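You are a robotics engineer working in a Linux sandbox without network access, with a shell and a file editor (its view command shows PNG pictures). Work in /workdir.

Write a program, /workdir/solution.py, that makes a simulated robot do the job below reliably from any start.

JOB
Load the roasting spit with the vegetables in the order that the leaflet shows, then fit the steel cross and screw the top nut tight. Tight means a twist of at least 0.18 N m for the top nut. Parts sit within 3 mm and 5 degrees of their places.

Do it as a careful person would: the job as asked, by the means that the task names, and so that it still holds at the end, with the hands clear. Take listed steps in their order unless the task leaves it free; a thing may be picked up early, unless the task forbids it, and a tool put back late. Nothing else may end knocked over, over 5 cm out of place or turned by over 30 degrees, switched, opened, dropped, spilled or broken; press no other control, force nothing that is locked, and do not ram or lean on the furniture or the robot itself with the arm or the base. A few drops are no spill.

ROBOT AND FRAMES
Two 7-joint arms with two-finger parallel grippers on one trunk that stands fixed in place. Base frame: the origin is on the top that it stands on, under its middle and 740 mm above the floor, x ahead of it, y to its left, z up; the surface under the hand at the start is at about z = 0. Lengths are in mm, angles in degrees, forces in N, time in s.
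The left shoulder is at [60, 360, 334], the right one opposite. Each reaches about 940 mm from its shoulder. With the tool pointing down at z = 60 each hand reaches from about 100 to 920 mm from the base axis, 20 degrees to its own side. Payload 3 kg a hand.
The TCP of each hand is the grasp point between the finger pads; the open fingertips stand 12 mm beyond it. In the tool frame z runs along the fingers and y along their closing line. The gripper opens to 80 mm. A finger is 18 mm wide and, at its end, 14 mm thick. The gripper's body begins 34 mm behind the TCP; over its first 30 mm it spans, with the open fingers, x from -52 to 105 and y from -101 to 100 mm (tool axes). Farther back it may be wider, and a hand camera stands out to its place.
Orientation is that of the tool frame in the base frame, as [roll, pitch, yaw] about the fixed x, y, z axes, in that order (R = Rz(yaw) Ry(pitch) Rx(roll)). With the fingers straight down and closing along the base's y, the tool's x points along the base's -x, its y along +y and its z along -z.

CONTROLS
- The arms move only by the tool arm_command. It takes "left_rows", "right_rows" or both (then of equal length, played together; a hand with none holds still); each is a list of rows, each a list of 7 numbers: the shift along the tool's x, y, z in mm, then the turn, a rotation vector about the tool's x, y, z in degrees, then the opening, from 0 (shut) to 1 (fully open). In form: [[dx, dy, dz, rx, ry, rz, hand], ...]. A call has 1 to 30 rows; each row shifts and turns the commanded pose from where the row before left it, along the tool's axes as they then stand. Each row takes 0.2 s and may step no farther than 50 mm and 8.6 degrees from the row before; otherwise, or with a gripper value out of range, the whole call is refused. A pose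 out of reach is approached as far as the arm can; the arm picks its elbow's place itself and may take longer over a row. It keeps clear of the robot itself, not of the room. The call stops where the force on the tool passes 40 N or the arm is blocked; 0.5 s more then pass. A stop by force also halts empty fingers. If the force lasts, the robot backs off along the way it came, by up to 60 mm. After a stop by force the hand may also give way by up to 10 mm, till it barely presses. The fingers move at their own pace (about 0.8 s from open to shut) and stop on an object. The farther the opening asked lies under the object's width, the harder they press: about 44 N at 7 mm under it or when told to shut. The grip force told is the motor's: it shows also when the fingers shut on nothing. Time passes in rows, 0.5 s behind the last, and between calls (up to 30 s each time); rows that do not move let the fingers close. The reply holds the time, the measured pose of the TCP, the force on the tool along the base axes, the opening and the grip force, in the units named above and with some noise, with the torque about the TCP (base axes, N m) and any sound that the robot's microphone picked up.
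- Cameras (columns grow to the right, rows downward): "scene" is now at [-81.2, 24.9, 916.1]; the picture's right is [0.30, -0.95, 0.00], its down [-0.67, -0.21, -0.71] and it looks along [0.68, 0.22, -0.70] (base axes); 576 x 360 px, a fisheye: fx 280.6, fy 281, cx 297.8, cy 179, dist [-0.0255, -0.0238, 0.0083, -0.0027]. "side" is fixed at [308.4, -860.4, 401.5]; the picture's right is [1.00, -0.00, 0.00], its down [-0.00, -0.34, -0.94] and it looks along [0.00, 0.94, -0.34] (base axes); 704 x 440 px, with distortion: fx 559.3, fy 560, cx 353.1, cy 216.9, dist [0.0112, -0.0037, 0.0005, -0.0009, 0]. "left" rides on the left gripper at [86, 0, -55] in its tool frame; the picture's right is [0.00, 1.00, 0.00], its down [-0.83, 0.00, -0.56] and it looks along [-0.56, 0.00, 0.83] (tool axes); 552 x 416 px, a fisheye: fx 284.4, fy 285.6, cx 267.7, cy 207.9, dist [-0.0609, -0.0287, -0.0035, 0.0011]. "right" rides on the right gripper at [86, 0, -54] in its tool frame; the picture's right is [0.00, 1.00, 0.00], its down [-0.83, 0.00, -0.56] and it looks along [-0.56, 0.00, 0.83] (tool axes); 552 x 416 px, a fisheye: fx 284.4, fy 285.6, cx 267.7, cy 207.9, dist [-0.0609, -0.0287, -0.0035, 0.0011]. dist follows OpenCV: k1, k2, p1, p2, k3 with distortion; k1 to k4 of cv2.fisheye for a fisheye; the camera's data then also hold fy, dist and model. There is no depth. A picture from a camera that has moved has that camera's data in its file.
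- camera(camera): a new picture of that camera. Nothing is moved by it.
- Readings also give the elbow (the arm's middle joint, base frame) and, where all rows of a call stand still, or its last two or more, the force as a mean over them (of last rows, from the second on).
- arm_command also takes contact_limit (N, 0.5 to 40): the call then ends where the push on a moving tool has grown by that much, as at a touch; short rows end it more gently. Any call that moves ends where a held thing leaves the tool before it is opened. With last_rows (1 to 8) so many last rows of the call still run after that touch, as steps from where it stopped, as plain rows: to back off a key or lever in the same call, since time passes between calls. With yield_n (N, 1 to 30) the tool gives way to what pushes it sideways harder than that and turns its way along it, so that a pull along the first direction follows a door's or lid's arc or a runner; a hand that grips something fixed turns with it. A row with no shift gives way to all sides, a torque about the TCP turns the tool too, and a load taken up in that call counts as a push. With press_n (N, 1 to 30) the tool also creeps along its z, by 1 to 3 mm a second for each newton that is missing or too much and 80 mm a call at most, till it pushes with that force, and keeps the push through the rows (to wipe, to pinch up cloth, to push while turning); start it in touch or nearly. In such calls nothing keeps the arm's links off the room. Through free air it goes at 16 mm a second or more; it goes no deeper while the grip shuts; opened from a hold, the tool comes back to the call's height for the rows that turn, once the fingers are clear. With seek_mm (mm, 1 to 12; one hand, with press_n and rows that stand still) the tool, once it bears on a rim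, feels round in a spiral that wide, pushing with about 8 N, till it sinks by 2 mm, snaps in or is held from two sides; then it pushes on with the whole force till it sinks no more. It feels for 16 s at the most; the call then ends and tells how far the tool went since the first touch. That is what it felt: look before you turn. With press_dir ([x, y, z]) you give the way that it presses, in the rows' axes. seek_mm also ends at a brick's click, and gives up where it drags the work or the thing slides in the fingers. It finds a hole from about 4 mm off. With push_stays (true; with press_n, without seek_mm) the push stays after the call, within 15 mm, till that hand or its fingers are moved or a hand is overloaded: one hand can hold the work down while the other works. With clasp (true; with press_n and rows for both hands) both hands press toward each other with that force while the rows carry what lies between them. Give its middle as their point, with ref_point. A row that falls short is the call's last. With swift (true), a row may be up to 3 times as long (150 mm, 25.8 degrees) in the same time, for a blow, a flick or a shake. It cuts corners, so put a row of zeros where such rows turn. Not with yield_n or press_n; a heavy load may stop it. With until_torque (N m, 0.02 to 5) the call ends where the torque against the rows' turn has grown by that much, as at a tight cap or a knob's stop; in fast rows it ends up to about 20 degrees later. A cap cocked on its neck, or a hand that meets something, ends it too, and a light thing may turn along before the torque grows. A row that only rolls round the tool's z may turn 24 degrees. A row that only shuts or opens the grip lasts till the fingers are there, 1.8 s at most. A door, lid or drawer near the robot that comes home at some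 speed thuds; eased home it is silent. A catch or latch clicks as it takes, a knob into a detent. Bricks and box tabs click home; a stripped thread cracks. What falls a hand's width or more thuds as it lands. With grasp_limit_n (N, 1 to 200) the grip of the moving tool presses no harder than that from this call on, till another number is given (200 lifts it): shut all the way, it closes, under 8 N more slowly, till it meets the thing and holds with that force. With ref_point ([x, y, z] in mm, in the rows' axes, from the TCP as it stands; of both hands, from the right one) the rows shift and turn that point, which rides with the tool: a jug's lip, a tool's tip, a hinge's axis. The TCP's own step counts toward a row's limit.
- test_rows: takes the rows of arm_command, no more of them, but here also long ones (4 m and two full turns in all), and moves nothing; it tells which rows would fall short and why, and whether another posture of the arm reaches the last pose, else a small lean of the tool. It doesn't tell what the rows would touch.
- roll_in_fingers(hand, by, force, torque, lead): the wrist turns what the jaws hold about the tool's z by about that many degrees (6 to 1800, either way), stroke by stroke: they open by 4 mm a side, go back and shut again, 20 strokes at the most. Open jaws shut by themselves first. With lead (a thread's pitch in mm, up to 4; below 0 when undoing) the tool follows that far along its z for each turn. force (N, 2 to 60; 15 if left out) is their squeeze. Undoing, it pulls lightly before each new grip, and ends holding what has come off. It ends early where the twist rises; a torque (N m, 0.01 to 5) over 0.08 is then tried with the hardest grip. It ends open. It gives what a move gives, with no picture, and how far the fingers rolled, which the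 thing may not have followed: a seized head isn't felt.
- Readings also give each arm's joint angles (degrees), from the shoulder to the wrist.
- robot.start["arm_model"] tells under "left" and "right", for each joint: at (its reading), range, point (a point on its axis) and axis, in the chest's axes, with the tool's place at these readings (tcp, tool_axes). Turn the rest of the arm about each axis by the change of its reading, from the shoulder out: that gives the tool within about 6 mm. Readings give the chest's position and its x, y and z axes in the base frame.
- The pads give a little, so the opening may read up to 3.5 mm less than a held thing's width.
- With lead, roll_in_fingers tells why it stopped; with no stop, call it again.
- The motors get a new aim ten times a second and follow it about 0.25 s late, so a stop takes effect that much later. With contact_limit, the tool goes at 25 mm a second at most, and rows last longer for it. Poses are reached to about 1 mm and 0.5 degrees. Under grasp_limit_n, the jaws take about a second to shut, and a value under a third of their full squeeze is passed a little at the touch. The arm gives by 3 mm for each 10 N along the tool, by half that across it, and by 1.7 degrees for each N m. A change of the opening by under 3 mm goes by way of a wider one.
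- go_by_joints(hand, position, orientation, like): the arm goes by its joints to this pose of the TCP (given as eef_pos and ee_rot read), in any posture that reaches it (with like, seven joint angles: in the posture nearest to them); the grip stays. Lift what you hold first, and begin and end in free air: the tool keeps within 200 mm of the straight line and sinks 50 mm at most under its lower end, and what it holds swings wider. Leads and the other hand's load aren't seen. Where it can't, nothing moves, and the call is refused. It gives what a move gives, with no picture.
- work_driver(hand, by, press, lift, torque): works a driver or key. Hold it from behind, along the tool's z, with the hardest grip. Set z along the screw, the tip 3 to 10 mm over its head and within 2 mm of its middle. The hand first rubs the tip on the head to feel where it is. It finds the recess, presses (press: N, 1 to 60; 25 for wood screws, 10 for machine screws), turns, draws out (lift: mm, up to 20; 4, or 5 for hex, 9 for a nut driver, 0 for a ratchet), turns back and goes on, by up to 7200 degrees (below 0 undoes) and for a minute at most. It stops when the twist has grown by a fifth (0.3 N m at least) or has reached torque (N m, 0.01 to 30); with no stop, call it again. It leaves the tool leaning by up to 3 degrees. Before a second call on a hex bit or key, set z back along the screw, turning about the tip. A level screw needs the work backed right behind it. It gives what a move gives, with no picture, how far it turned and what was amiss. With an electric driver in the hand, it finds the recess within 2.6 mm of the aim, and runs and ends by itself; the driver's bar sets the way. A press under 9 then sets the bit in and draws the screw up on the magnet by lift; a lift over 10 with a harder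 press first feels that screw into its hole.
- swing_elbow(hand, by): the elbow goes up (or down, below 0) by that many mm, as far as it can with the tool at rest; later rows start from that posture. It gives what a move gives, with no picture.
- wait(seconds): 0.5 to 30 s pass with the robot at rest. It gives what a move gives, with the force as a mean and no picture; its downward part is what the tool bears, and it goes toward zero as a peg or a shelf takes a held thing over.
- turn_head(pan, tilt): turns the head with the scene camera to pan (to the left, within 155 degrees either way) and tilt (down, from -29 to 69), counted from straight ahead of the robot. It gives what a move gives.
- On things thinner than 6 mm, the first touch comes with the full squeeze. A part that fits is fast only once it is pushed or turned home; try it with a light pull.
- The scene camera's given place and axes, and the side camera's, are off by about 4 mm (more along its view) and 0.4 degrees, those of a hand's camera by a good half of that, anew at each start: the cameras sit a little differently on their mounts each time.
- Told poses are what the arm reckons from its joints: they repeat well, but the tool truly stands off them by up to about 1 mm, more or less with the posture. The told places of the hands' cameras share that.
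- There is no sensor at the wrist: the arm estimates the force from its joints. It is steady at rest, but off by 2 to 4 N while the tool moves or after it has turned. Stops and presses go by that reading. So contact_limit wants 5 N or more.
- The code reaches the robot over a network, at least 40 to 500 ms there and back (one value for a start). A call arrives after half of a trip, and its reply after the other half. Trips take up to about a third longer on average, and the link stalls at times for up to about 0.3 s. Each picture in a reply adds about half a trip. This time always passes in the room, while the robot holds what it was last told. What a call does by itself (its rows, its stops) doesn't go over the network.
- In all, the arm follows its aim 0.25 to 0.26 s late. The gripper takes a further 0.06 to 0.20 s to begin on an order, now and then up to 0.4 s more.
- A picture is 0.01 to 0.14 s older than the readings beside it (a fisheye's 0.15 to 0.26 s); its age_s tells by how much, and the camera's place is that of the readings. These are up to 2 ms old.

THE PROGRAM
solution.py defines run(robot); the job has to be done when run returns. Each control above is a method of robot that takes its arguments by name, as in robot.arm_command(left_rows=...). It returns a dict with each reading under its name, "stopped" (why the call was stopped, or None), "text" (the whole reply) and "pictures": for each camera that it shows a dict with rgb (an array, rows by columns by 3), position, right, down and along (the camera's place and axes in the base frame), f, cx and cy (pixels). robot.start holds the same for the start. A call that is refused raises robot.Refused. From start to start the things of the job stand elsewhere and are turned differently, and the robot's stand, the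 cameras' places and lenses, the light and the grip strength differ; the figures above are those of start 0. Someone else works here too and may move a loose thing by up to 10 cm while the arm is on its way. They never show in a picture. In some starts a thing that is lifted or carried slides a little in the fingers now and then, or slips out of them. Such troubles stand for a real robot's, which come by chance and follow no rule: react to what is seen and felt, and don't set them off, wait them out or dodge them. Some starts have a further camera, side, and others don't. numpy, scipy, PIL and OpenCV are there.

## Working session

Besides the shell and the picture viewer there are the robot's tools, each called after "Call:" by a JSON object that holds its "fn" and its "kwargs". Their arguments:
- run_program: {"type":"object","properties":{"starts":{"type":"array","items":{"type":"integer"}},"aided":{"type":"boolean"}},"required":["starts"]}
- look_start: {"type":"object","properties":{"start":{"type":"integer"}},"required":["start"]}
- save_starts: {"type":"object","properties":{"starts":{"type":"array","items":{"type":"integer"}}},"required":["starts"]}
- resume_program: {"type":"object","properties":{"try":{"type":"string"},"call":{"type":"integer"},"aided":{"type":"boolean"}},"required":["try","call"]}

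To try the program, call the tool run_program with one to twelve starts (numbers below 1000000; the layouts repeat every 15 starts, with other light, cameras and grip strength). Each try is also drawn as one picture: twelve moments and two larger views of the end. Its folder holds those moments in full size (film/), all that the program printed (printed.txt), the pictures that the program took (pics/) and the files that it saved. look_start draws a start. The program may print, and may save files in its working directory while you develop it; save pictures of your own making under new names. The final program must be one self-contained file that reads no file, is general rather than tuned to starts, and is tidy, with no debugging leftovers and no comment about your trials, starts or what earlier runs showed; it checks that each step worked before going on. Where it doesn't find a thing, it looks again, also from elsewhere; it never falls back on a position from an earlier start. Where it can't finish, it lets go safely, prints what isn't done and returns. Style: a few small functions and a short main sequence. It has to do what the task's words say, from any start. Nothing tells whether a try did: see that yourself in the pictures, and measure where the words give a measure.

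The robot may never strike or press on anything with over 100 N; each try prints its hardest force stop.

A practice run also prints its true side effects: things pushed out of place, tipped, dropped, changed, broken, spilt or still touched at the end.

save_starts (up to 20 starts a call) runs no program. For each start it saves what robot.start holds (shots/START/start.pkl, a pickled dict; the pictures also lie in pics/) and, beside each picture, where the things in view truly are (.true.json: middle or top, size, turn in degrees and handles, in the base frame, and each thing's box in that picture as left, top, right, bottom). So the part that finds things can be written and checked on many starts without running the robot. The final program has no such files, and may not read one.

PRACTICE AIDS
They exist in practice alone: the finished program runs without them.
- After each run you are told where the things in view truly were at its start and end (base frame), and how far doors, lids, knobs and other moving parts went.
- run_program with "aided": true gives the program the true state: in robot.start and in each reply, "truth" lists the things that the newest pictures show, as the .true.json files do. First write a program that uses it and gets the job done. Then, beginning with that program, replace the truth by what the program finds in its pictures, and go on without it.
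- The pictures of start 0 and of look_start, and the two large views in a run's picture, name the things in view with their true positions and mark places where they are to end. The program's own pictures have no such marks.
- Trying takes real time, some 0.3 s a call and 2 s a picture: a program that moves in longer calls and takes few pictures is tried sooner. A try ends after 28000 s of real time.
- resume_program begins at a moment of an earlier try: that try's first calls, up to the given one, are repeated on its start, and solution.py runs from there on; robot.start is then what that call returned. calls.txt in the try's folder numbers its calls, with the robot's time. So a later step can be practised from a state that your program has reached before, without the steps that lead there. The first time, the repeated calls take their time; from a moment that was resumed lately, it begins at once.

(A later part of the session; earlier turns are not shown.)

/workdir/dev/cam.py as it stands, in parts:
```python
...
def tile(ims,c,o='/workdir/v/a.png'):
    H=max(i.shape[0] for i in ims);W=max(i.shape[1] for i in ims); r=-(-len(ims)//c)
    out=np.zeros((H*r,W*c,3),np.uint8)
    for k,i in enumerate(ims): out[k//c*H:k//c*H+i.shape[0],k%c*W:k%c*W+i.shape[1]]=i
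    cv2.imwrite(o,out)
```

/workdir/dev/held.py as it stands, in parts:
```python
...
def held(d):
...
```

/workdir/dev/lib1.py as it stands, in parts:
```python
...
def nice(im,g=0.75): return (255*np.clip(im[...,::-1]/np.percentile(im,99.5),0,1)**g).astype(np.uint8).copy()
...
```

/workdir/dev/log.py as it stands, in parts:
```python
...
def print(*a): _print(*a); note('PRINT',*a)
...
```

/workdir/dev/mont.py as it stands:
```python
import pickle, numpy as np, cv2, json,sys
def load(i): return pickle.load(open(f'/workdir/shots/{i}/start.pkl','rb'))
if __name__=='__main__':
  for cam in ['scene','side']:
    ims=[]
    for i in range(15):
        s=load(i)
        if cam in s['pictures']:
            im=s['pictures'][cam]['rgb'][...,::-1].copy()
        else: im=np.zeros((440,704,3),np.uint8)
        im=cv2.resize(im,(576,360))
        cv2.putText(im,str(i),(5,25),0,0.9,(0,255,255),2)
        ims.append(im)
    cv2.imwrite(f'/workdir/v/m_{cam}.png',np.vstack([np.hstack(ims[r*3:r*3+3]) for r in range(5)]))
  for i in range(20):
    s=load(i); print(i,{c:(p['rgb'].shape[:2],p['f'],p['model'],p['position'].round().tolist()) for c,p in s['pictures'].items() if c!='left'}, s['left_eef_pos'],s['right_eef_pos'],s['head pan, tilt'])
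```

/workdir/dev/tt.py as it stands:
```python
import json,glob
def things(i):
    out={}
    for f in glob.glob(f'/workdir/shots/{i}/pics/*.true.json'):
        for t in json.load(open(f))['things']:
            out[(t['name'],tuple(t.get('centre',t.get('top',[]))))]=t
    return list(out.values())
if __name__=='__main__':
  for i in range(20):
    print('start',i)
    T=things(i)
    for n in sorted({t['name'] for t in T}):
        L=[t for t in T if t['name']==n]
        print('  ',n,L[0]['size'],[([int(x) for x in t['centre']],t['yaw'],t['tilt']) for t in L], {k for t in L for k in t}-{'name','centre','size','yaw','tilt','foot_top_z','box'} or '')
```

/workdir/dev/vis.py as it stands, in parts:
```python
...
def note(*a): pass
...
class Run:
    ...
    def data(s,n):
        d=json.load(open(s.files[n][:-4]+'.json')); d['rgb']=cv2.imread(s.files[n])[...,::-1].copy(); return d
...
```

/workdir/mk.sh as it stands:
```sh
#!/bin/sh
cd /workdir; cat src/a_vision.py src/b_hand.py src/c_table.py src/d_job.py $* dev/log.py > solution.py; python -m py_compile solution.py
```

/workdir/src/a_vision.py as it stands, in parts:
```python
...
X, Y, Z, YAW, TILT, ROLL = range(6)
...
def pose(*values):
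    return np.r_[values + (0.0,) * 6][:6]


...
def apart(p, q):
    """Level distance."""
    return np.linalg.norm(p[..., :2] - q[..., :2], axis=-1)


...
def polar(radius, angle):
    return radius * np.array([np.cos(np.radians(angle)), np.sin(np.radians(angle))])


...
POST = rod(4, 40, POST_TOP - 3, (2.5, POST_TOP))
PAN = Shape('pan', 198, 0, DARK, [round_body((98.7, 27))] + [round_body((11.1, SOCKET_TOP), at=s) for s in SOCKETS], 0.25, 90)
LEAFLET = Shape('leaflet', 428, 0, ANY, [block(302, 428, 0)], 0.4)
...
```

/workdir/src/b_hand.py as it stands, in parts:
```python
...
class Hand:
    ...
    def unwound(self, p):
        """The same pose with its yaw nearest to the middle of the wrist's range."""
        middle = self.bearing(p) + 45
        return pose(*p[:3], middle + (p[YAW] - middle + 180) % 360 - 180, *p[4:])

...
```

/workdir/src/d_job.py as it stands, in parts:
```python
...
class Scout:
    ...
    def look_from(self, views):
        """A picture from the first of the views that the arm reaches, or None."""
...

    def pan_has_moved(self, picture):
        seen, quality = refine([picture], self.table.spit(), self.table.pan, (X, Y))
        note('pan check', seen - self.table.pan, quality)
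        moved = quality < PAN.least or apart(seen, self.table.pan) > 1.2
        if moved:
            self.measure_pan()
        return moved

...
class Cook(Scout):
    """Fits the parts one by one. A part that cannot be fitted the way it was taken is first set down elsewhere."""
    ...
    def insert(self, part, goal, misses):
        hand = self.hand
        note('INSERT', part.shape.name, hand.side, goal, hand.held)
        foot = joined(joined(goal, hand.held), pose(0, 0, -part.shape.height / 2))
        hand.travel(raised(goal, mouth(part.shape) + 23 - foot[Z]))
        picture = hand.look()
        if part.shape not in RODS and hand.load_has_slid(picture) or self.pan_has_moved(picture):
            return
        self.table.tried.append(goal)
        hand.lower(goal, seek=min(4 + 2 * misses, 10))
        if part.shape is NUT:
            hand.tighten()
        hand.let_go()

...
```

```bash
cd /workdir; grep '^pan ' runs/013_start28/log.txt; for s in 20 22; do echo == $s; grep '^pan \[' runs/013_start$s/log.txt; grep -c 'pan check' runs/013_start$s/log.txt; done; cat dev/elb.py; cat dev/pics.py; cat dev/vis.py
```

```text
== 20
pan [350.8 -19.9   0.  -10.5   0.    0.    1.4   1.9  -0.4   0.2  -0.2   0. ] 0.8086864043111004 4
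pan [349.4 -19.6   0.  -10.5   0.    0.    0.3   0.5  -2.9   0.3  -0.2  -0.1] 0.8390119938627708 4
19
== 22
pan [318.5 263.7   0.   -2.2   0.    0.   -0.3   1.    3.4  -0.2  -0.3  -0.1] 0.8335262642269947 4
pan [317.8 265.2   0.   -2.8   0.    0.   -0.9  -1.    2.7   0.2  -0.2  -0.4] 0.8668004358295247 4
pan [318.4 263.9   0.   -2.2   0.    0.    0.    0.    0.    0.    0.    0. ] 0.734837455070229 4
pan [317.  265.1   0.   -3.    0.    0.    0.    0.    0.    0.    0.    0. ] 0.6068968704583763 4
pan [318.1 263.7   0.   -2.4   0.    0.    0.    0.    0.    0.    0.    0. ] 0.6189880055369592 4
pan [318.3 263.8   0.   -2.2   0.    0.    0.    0.    0.    0.    0.    0. ] 0.672599474563515 4
pan [317.2 264.3   0.   -2.4   0.    0.    0.    0.    0.    0.    0.    0. ] 0.4056762473515804 4
24
import sys,pickle,numpy as np
for d in sys.argv[1:]:
    L=pickle.load(open(f'/workdir/runs/{d}/log.pkl','rb'))
    for h in('left','right'):
        r=[(l[0],l[3][h+'_elbow'],l[3][h+'_joint angles'],l[3][h+'_eef_pos']) for l in L if l[1]!='look' and h+'_elbow' in l[3]]
        m=min(r,key=lambda x:x[1][2]); q=max(r,key=lambda x:abs(x[2][2]))
        print(d,h,'lowest',m,'\n     maxq3',q)
from vis import *
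r=Run(sys.argv[1]); ims=[]
for a in sys.argv[2:]:
    n=min(k for k in r.ns if k>=int(a)); im=nice(r.data(n)['rgb']); cv2.putText(im,str(n),(5,20),0,.7,(0,255,0),2); ims.append(im)
tile(ims,min(3,len(ims)))
import sys,pickle,glob,time; sys.path.insert(0,'/workdir/dev')
for _f in ('a_vision','b_hand','c_table'): exec(compile(open(f'/workdir/src/{_f}.py').read(),f'/workdir/src/{_f}.py','exec'))
from cam import nice,tile
def note(*a): pass
from mont import load
from tt import things
np.set_printoptions(precision=2, suppress=True, linewidth=170)
def canvas(d,s=2): return cv2.resize(nice(d['rgb']),None,fx=s,fy=s,interpolation=cv2.INTER_CUBIC)
def draw(im,pic,shape,p,s=2,col=(0,255,0),txt=None):
    px,_=pic.trace(pic.outline(shape,p),p)
    for q in px: cv2.circle(im,(int((q.real+.5)*s),int((q.imag+.5)*s)),1 if s>2 else 0,col,-1)
    if txt: q=px.mean(); cv2.putText(im,txt,(int(q.real*s)+5,int(q.imag*s)),0,.4,(0,255,255),1)
import json,os
class Run:
    def __init__(s,d):
        s.d=d if d.startswith('/') else '/workdir/runs/'+d; s.log=pickle.load(open(s.d+'/log.pkl','rb'))
        fs=sorted([f for f in glob.glob(s.d+'/pics/*.png') if not os.path.basename(f).startswith('000_')],key=lambda f:int(os.path.basename(f).split('_')[0]))
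        cams=[l for l in s.log if l[1]=='camera']; assert len(fs)==len(cams),(len(fs),len(cams))
        s.files={l[0]:f for l,f in zip(cams,fs)}; s.truth={l[0]:l[3].get('truth',[]) for l in cams}; s.looks={l[0]:l[3] for l in s.log if l[1]=='look'}; s.ns=list(s.files)
    def data(s,n):
        d=json.load(open(s.files[n][:-4]+'.json')); d['rgb']=cv2.imread(s.files[n])[...,::-1].copy(); return d
    def pic(s,n):
        d=s.data(n); p=Picture(d); p.data=d
        if n in s.looks: p=p.moved(s.looks[n]['position'],s.looks[n]['axes']); p.hand=s.looks[n]['hand']
        return p
```

View /workdir/runs/013_start22/film.png

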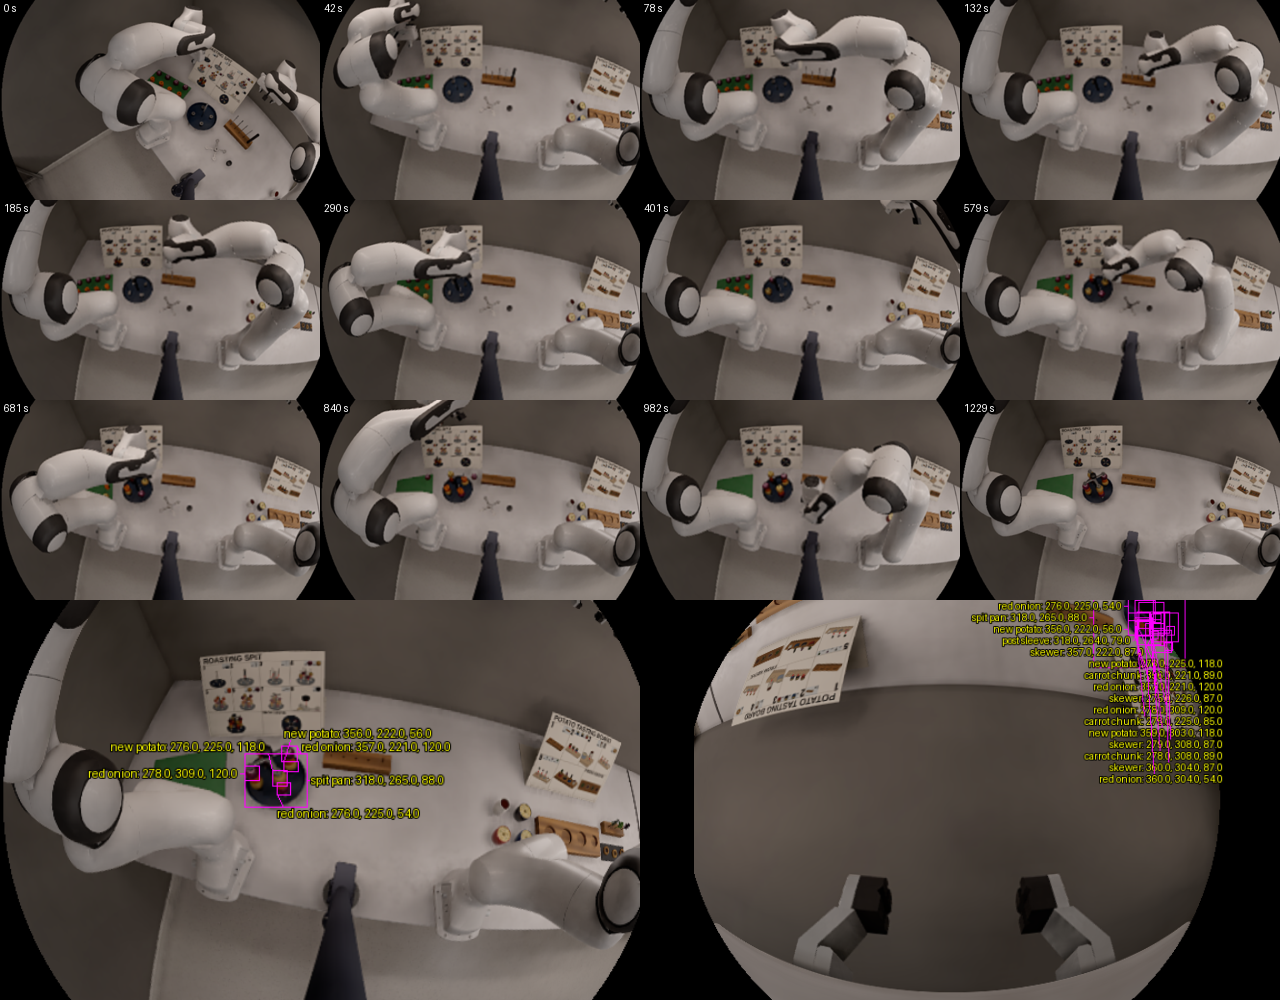

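```bash
cd /workdir; cut -c1-210 runs/013_start28/log.txt | head -45; cd dev; python - <<'E'
from vis import *
r=Run('013_start28'); print(r.ns)
tile([nice(r.data(n)['rgb']) if r.data(n)['rgb'].shape[1]==552 else cv2.resize(nice(r.data(n)['rgb']),(552,416)) for n in r.ns[:6]],3)
E
```

```text
   #1 2s/2 arm_ l  [381.9, 424.7, 551.6] [179.9, 10.0, 179.8] F [0.1, -0.6, -0.7] Mz 0.08 w 80.0 0.2 q [-17, -45, 3, 129, 4, 87, -15]
   #2 4s/4 arm_ l  [399.5, 360.3, 750.1] [180.0, 20.0, -179.8] F [0.1, -1.2, -0.7] Mz 0.09 w 80.0 0.0 q [-17, -33, 8, 91, 8, 102, -6]
   #3 6s/5 arm_ r  [526.6, -129.6, 484.6] [180.0, 6.5, -179.9] F [-1.3, 0.7, 0.3] Mz -0.06 w 80.0 0.1 q [28, -11, -1, 110, -3, 75, 28]
   #4 9s/8 arm_ r  [469.8, -264.8, 617.6] [179.9, 13.5, 180.0] F [0.4, -1.6, -1.3] Mz -0.08 w 80.0 0.1 q [24, -28, -6, 108, -7, 87, 18]
   #5 11s/10 arm_ r  [399.7, -360.1, 749.5] [179.9, 19.9, 180.0] F [-0.2, -1.8, -0.2] Mz -0.08 w 80.0 0.2 q [22, -34, -10, 91, -10, 102, 9]
   #6 12s/11 turn r {'pan': 10, 'tilt': 66} [399.8, -360.0, 749.5] [179.9, 19.9, 180.0] F [-0.6, -1.2, -0.5] Mz -0.08 w 80.0 0.0 q [22, -33, -10, 91, -10, 102, 9]
   #7 14s/13 wait r {'seconds': 0.5} [399.8, -360.0, 749.5] [179.9, 19.9, 180.0] F [-0.9, -1.3, -0.5] Mz -0.07 w 80.0 0.0 q [22, -33, -10, 91, -10, 102, 9]
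   #8 camera {'camera': 'scene'}
      fit pan 1 [276.2  -0.2   0.    1.4   0.    0. ] 0.98 True
      fit pan 1 [362.3 201.2   0.   -7.7   0.    0. ] 0.38 False
      fit pan 1 [378.1 350.    0.   -4.1   0.    0. ] 0.37 True
      fit leaflet 1 [618.1 115.8 127.    1.1  62.4   0. ] 0.67 True
   #9 test_rows left every row is in reach
   #10 20s/22 arm_ l  [409.2, 235.3, 625.0] [180.0, 8.4, 160.4] F [-0.3, 0.8, -0.3] Mz 0.21 w 80.0 0.1 q [-10, -35, 17, 108, 12, 97, -12]
   #11 22s/24 go_b l {'hand': 'left', 'position': [409.2, 235.3, 625.0], 'orientation': [180.0, 8.4, 160.4], 'like': [7.599999999999994, np.float64(-33.32115190264763), 0, 108.2, 12.0, 97.0, -11.9]} [409.3, 235
   #12 24s/26 arm_ l  [372.9, 103.5, 499.6] [179.9, -3.4, 140.6] F [-2.0, -0.1, 0.5] Mz 0.02 w 80.0 0.2 q [16, -27, 18, 119, 8, 90, -8]
   #13 25s/27 go_b l {'hand': 'left', 'position': [372.9, 103.5, 499.6], 'orientation': [179.9, -3.4, 140.6], 'like': [33.900000000000006, np.float64(-25.524764713236955), 0, 118.9, 7.7, 90.1, -7.8]} [373.6, 10
   #14 28s/30 arm_ l  [286.8, -18.1, 374.4] [180.0, -15.1, 120.9] F [-3.2, 1.6, 0.7] Mz 0.19 w 80.0 0.0 q [40, -11, 18, 122, 3, 84, -3]
   #15 29s/31 go_b l {'hand': 'left', 'position': [286.8, -18.1, 374.4], 'orientation': [180.0, -15.1, 120.9], 'like': [57.80000000000001, np.float64(-10.771054546060302), 0, 122.0, 2.9, 83.9, -2.8]} [286.8, -1
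   #16 camera {'camera': 'left'}
   #17 test_rows left every row is in reach
   #18 33s/36 arm_ l  [329.5, -9.8, 224.0] [-179.8, 0.0, 55.7] F [-5.1, -0.7, 1.4] Mz 0.47 w 80.0 0.0 q [58, -6, -4, 143, -1, 43, -70]
   #19 camera {'camera': 'left'}
   #20 test_rows left every row is in reach
   #21 39s/43 arm_ l  [255.5, -50.5, 224.4] [179.7, 0.1, -179.2] F [0.5, 0.9, 0.3] Mz -0.04 w 80.0 0.0 q [53, -7, 12, 144, 2, 43, 64]
   #22 camera {'camera': 'left'}
   #23 test_rows left every row is in reach
   #24 43s/48 arm_ l  [272.3, -21.3, 224.3] [179.9, -0.3, -98.8] F [2.0, -0.7, -0.9] Mz -0.15 w 80.0 0.1 q [-7, -25, 69, 146, 32, 48, 119]
   #25 45s/50 go_b l {'hand': 'left', 'position': [272.3, -21.3, 224.3], 'orientation': [179.9, -0.3, -98.8], 'like': [61.69999999999999, np.float64(-9.012456573139207), 0, 145.7, 31.8, 48.3, 118.7]} [271.8, -2
   #26 camera {'camera': 'left'}
      fit pan 1 [263.8  -5.9   0.    0.9   0.    0. ] 0.78 False
   #27 test_rows left every row is in reach
   #28 52s/57 arm_ l  [287.0, -17.6, 373.7] [-179.6, -14.9, 120.8] F [-2.7, -0.5, 1.1] Mz 0.09 w 80.0 0.1 q [-2, -20, 54, 122, 14, 86, -13]
   #29 54s/60 go_b l {'hand': 'left', 'position': [287.0, -17.6, 373.7], 'orientation': [-179.6, -14.9, 120.8], 'like': [52.69999999999999, np.float64(-11.584247106130059), 0, 121.9, 13.9, 85.5, -13.3]} [287.1,
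   #30 camera {'camera': 'left'}
   #31 test_rows left every row is in reach
   #32 58s/65 arm_ l  [329.2, -10.1, 223.5] [-179.9, -0.1, 56.0] F [-4.9, -0.1, 3.0] Mz 0.43 w 80.0 0.2 q [49, -6, 5, 143, 1, 43, -70]
   #33 camera {'camera': 'left'}
   #34 test_rows left every row is in reach
   #35 64s/71 arm_ l  [255.1, -50.2, 224.5] [-179.9, -0.1, -179.1] F [-0.6, 0.7, -0.4] Mz -0.01 w 80.0 0.2 q [44, -7, 20, 144, 4, 43, 62]
   #36 66s/74 go_b l {'hand': 'left', 'position': [255.1, -50.2, 224.5], 'orientation': [-179.9, -0.1, -179.1], 'like': [64.6, np.float64(-6.757149763868803), 0, 144.0, 3.9, 42.7, 62.5]} [255.0, -50.3, 224.5] [
   #37 camera {'camera': 'left'}
   #38 test_rows left every row is in reach
   #39 70s/79 arm_ l  [272.1, -21.6, 224.4] [-179.9, 0.0, -99.0] F [3.2, -1.0, -1.4] Mz -0.29 w 80.0 0.1 q [-7, -25, 69, 146, 31, 48, 119]
   #40 72s/81 go_b l {'hand': 'left', 'position': [272.1, -21.6, 224.4], 'orientation': [-179.9, 0.0, -99.0], 'like': [61.80000000000001, np.float64(-9.008630515729864), 0, 145.7, 31.4, 48.3, 118.8]} [271.8, -2
[8, 16, 19, 22, 26, 30, 33, 37, 41, 45, 48, 52, 56]
```

View /workdir/v/a.png

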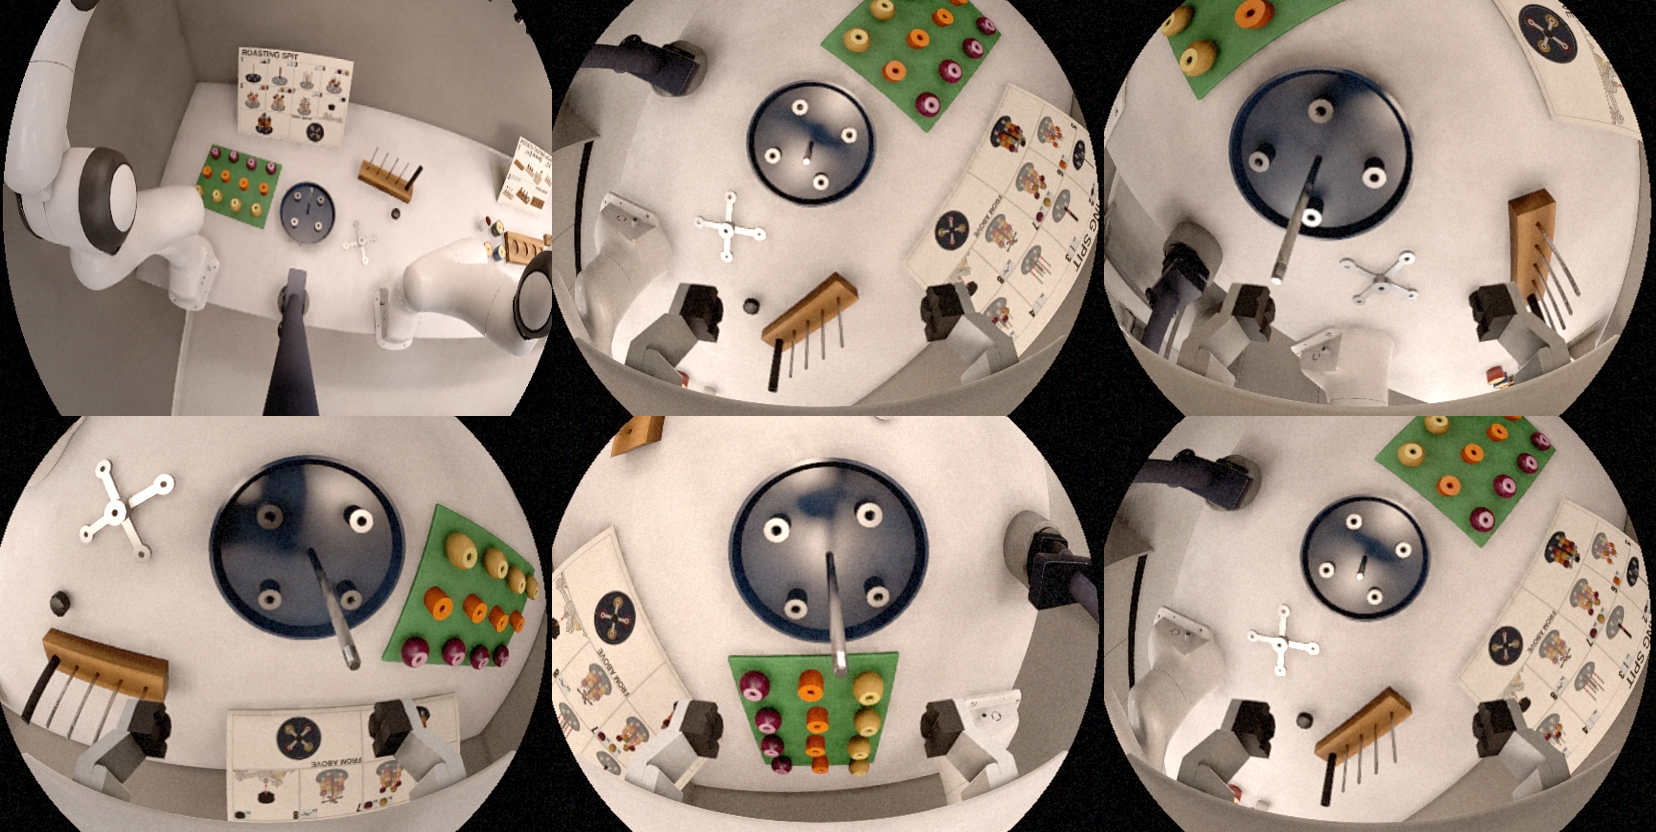

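```bash
cd /workdir; sed -i "s/PAN = Shape('pan', 198, 0, DARK,/PAN = Shape('pan', 198, 0, ANY,/" src/a_vision.py; cat > dev/sm.py <<'E'
import sys,re
for d in sys.argv[1:]:
    print('==',d); line=''
    for l in open(f'/workdir/runs/{d}/log.txt'):
        l=l.rstrip(); nums=lambda s:[float(x) for x in re.findall(r'-?\d+\.\d*(?:e-?\d+)?',s)]
        if l.startswith('PICK'):
            if line: print(line)
            n=nums(l); line='%s %s (%.0f,%.0f) y%.0f t%.0f'%(l.split()[1],l.split()[2][0],n[6],n[7],n[9],n[10])
        elif l.startswith('INSERT'): n=nums(l); line+=' >y%.0f t%.0f'%(n[3],n[4])
        elif l.startswith('held'): n=nums(l); line+=' held(%.0f %.0f %.0f q%.2f%s)'%(n[6],n[8],n[10],n[12],' SLID' if 'True' in l else '')
        elif l.startswith('pan check'): n=nums(l); line+=' pan(%.1f %.1f q%.2f)'%(n[0],n[1],n[6])
        elif l.startswith('pan ['): n=nums(l); line+=' PAN(%.1f %.1f %.1f q%.2f)'%(n[0],n[1],n[3],n[12])
        elif l.startswith('seated'): n=nums(l); line+=' seat(%.1f %.1f q%.2f%s)'%(n[0],n[1],n[6],'' if 'True' in l else ' UNFILLED')
        elif l.startswith('SET'): line+=' '+l[:32]
        elif l.startswith('PRINT'): line+=' !!'+l[6:]
        elif 'seek_mm' in l: line+=' SEEK'
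        elif 'stopped' in l and 'contact_limit' in l: line+=' touch@'+l.split('[')[1].split(']')[0].split(',')[2].strip()
        elif 'stopped' in l or 'out of reach' in l and 'arm_' in l: line+=' STOP'+l.split()[0]
    print(line)
E
python dev/sm.py 013_start20 013_start22; python dev/elb.py 013_start20 013_start22; tail -12 runs/013_start22/log.txt | cut -c1-400
```

```text
== 013_start20
 PAN(350.8 -19.9 -10.5 q0.81) PAN(349.4 -19.6 -10.5 q0.84)
sleeve r (440,-380) y63 t-1 >y64 t0 pan(-0.0 -0.6 q0.87) seat(-0.0 0.6 q0.45)
skewer r (434,-216) y78 t2 >y64 t-0 pan(-0.6 -0.5 q0.84) seat(-0.0 0.9 q0.57)
skewer r (438,-255) y78 t1 >y110 t0 pan(-0.6 -0.5 q0.85) seat(2.3 -2.4 q0.54)
skewer r (440,-295) y78 t1 >y64 t-0 pan(-0.1 -0.4 q0.86) seat(1.3 1.2 q0.58)
skewer r (434,-334) y33 t1 >y110 t0 pan(0.4 -0.5 q0.81) seat(-0.4 0.5 q0.72)
onion l (441,165) y-30 t0 >y34 t0 held(-2 0 0 q0.56) pan(-0.3 0.8 q0.73) seat(0.2 0.7 q0.41)
potato r (294,170) y135 t0 >y124 t-0 held(2 -2 -1 q0.59) pan(-0.5 -0.3 q0.69) seat(0.2 1.0 q0.49)
onion l (435,240) y-46 t0 >y34 t0 held(-2 1 1 q0.62) pan(-0.4 -0.0 q0.54) seat(0.7 -0.8 q0.53)
potato r (286,246) y45 t0 >y124 t0 held(0 0 0 q0.60) pan(0.2 0.1 q0.53) seat(0.8 -0.5 q0.60)
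carrot r (367,166) y105 t0 >y34 t0 held(3 -2 -1 q0.66) pan(0.5 0.7 q0.52) seat(1.0 0.6 q0.66)
carrot r (361,244) y90 t0 >y124 t0 held(2 -1 -1 q0.64) pan(0.1 -0.2 q0.53) seat(0.9 -0.2 q0.67)
carrot r (366,320) y135 t0 >y34 t0 held(2 0 -1 q0.71) pan(0.8 -0.4 q0.55) seat(0.7 1.0 q0.69)
carrot l (360,395) y-0 t-12 >y-56 t-12 held(0 0 4 q0.59) pan(0.6 -0.1 q0.66) seat(-0.9 0.8 q0.60)
potato r (293,322) y90 t0 >y34 t0 held(0 1 -1 q0.61) pan(0.8 0.6 q0.54) seat(0.1 0.1 q0.53)
onion l (440,316) y60 t0 >y-56 t-0 held(-1 1 1 q0.57) pan(-0.2 0.3 q0.43) seat(0.3 -1.2 q0.59)
potato r (284,398) y224 t-12 >y214 t-12 held(1 -1 0 q0.64) pan(-0.7 -0.5 q0.58) seat(1.1 0.6 q0.58)
onion l (434,392) y30 t0 >y-56 t0 held(-1 1 1 q0.54) pan(0.2 0.6 q0.36) seat(0.3 -0.7 q0.50)
cross l (294,-204) y-0 t-0 >y-11 t-0 held(1 -1 1 q0.33) pan(-0.2 0.1 q0.38) seat(-0.3 0.5 q0.54)
nut l (366,-324) y0 t0 >y-26 t-0 held(-2 1 2 q0.58) pan(0.1 0.4 q0.33) STOP#568 seat(-0.4 -2.5 q0.60) !!Done: the spit is loaded and its nut is tight.
== 013_start22
 PAN(318.5 263.7 -2.2 q0.83) PAN(317.8 265.2 -2.8 q0.87)
sleeve r (431,-64) y62 t-0 >y87 t-0 pan(-0.3 0.3 q0.91) seat(-0.2 -0.5 q0.69)
skewer r (434,-19) y92 t2 >y72 t0 pan(-0.8 0.1 q0.82) seat(-0.2 1.0 q0.64)
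skewer r (432,20) y77 t2 >y117 t0 pan(-0.7 -0.7 q0.81) seat(0.1 -0.7 q0.65)
skewer r (430,61) y77 t0 >y72 t0 pan(-0.6 -0.6 q0.86) seat(1.5 -0.8 q0.62)
skewer l (428,101) y-43 t-2 >y-32 t0 pan(-0.3 0.2 q0.76) seat(-1.0 -0.0 q0.83)
onion l (298,713) y60 t-12 >y28 t-12 held(-1 1 -1 q0.63) pan(1.0 0.8 q0.80) PAN(318.4 263.9 -2.2 q0.73) >y28 t-12 held(0 1 1 q0.61) pan(0.7 0.8 q0.80) seat(0.9 0.2 q0.60)
potato l (155,672) y150 t0 SET DOWN [430.7 179.3  24.1 119. touch@25.5
potato r (430,178) y120 t-0 >y132 t-0 held(1 -1 0 q0.59) pan(-0.6 -0.3 q0.70) seat(-1.0 -0.2 q0.46)
onion l (328,643) y59 t-24 >y-92 t-24 held(-2 2 1 q0.57) pan(-0.6 0.2 q0.79) seat(-0.7 -0.6 q0.57)
potato l (184,604) y59 t-12 >y-32 t-12 held(0 0 1 q0.60) pan(-0.2 -0.1 q0.62) seat(-0.9 -0.8 q0.76)
carrot l (227,696) y90 t-12 >y28 t-12 held(2 -2 0 q0.60) pan(0.4 0.5 q0.55) seat(0.8 0.3 q0.71)
carrot l (256,624) y90 t0 SET DOWN [430.4 179.9  19.8 119. touch@21.0
carrot r (429,180) y119 t-0 >y132 t-0 held(0 0 -1 q0.66) pan(-0.9 -1.1 q0.52) PAN(317.0 265.1 -3.0 q0.61) >y132 t-0 held(0 0 -1 q0.67) pan(-0.2 -0.7 q0.52) seat(0.7 -0.6 q0.68)
carrot l (273,551) y60 t-24 >y-92 t-24 held(1 -1 1 q0.61) pan(-1.2 -0.2 q0.61) PAN(318.1 263.7 -2.4 q0.62) >y-92 t-24 held(2 -1 2 q0.60) pan(-1.0 0.0 q0.65) seat(0.5 -0.4 q0.55)
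carrot l (303,479) y30 t-12 >y-32 t-12 held(1 -1 0 q0.63) pan(-0.3 0.1 q0.65) seat(-1.6 -0.2 q0.48)
potato l (203,531) y60 t-24 >y28 t-24 held(0 0 2 q0.55) pan(1.1 0.5 q0.64) PAN(318.3 263.8 -2.2 q0.67) >y28 t-24 held(0 0 1 q0.56) pan(0.8 0.8 q0.64) seat(-0.7 -0.6 q0.64)
onion l (344,568) y75 t0 SET DOWN [430.1 180.1  22.7 119. touch@23.8
onion r (430,180) y119 t0 >y132 t0 held(-1 0 0 q0.64) pan(0.4 -0.7 q0.44) seat(-0.1 -1.0 q0.52)
potato l (233,461) y45 t-32 >y-107 t-32 held(0 -1 -1 q0.63) pan(-0.9 -0.6 q0.49) seat(-0.2 -0.7 q0.61)
onion l (373,499) y45 t0 >y-47 t0 held(0 0 0 q0.62) pan(-0.5 -0.7 q0.41) seat(-0.2 -1.5 q0.56)
cross r (248,46) y82 t0 >y87 t-0 held(-1 0 0 q0.37) pan(1.0 -1.9 q0.37) PAN(317.2 264.3 -2.4 q0.41) >y88 t-0 held(-1 0 1 q0.33) pan(0.1 -0.1 q0.41) seat(-0.6 -0.4 q0.55)
nut r (250,-74) y75 t0 >y88 t-0 held(-4 3 -1 q0.60) pan(0.2 0.1 q0.33) STOP#768 seat(0.3 -0.5 q0.44) !!Done: the spit is loaded and its nut is tight.
013_start20 left lowest (556, [194.0, 73.0, 414.0], [64.4, 61.2, 2.0, 69.4, -2.1, 49.6, 66.5], [366.8, -323.6, 19.2]) 
     maxq3 (26, [-14.0, 189.8, 603.0], [137.4, 38.2, -113.9, 139.3, 46.1, 71.8, 40.2], [423.2, 125.7, 279.7])
013_start20 right lowest (481, [165.1, -59.0, 403.0], [68.7, 63.2, 8.1, 67.0, -19.5, 40.7, -139.8], [285.0, 396.3, 33.0]) 
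     maxq3 (142, [-35.0, -376.1, 646.0], [28.3, -29.8, 22.0, 146.6, 12.1, 62.0, -23.1], [300.5, -53.3, 329.8])
013_start22 left lowest (405, [53.0, 64.0, 472.0], [-74.1, -58.0, 115.2, 143.2, 88.1, 50.2, 90.0], [429.4, 179.5, 21.0]) 
     maxq3 (405, [53.0, 64.0, 472.0], [-74.1, -58.0, 115.2, 143.2, 88.1, 50.2, 90.0], [429.4, 179.5, 21.0])
013_start22 right lowest (423, [232.9, -136.0, 497.0], [50.9, 45.4, 5.0, 100.5, -6.4, 34.2, -61.5], [428.8, 181.7, 19.7]) 
     maxq3 (771, [187.9, -189.9, 582.2], [42.6, 27.1, 27.5, 100.7, -14.7, 55.6, -16.0], [318.2, 242.0, 225.3])
   #768 1217s/2251 roll r {'hand': 'right', 'by': 1080, 'force': 20, 'torque': 0.3, 'lead': 1.25} [317.8, 265.1, 183.1] [180.0, 0.2, -88.1] F [-0.3, -0.6, 0.7] Mz -0.04 w 50.4 0.1 q [46, 34, 26, 96, -18, 54, -14] fingers rolled: 281.0 strokes: 5 stopped: the twist at the wrist rose to the torque asked for
   #769 1219s/2252 arm_ r  [318.3, 265.0, 243.5] [180.0, 0.2, -88.1] F [-0.6, -0.1, -0.6] Mz -0.15 w 50.4 0.0 q [45, 30, 27, 94, -15, 60, -15]
   #770 test_rows right every row is in reach
   #771 1220s/2253 arm_ r  [318.2, 242.0, 225.3] [180.0, 0.2, -88.1] F [0.5, 0.0, 1.0] Mz 0.05 w 50.4 0.0 q [43, 27, 28, 101, -15, 56, -16]
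   #772 1221s/2255 go_b r {'hand': 'right', 'position': [318.2, 242.0, 225.3], 'orientation': [180.0, 0.2, -88.1], 'like': [70.1, np.float64(24.03799357912981), 0, 100.7, -14.7, 55.6, -16.0]} [318.6, 241.9, 225.4] [179.8, 0.2, -88.1] F [-1.2, -0.4, -1.0] Mz 0.04 w 50.4 0.2 q [60, 25, 8, 101, -4, 55, -23]
   #773 camera {'camera': 'right'}
seated nut [ 0.3 -0.5  0.  -0.7  0.   0. ] 0.43790609433916217 True
PRINT Done: the spit is loaded and its nut is tight.
   #774 1223s/2258 arm_ r  [416.5, 65.5, 356.2] [179.8, 5.2, -111.1] F [-1.7, -0.3, -0.2] Mz -0.09 w 50.4 0.1 q [48, -2, 2, 119, 2, 59, -20]
   #775 1225s/2260 arm_ r  [453.2, -100.8, 486.9] [179.9, 10.0, -133.9] F [-0.9, -0.6, 0.7] Mz 0.09 w 50.4 0.0 q [40, -22, -6, 122, 0, 71, -12]
   #776 1227s/2261 arm_ r  [443.2, -246.0, 618.7] [-179.9, 15.3, -156.9] F [-2.6, 0.1, -0.2] Mz 0.07 w 50.4 0.0 q [30, -33, -9, 112, -5, 86, -2]
   #777 1229s/2262 arm_ r  [399.0, -361.2, 749.5] [-179.9, 20.1, -179.9] F [-2.2, 0.0, -1.0] Mz 0.02 w 50.4 0.1 q [22, -34, -10, 91, -10, 102, 8]
```

```bash
cd /workdir; python - <<'E'
p='src/d_job.py'; s=open(p).read()
s=s.replace('''    def pan_has_moved(self, picture):
''','''    def pan_has_moved(self, picture, leeway):
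        """Measure the pan anew if it does not show where it was."""
''')
s=s.replace("moved = quality < PAN.least or apart(seen, self.table.pan) > 1.2","moved = quality < PAN.least / leeway ** 0.5 or apart(seen, self.table.pan) > 1.3 * leeway")
s=s.replace("self.pan_has_moved(picture):","self.pan_has_moved(picture, 1 + misses / 2):")
open(p,'w').write(s)
E
cat > dev/closeup.py <<'E'


_clear=Cook.clear_hands
def _closeups(self):
    if len(self.table.fitted)==19 and 'truth' in self.robot.start:
        h=self.hand; pan=self.table.pan; n=0
        for yaw in (90,-90,0,180):
            y=pan[YAW]+yaw
            with contextlib.suppress(Setback):
                if n<2 and self.look_from(h.unwound(pose(*(pan[:2]-polar(50,y)),z,y,t)) for t,z in ((50,205),(35,195))): n+=1; note('CLOSEUP',self.robot.n)
    _clear(self)
Cook.clear_hands=_closeups
E
./mk.sh dev/closeup.py
```

```text
(no output)
```

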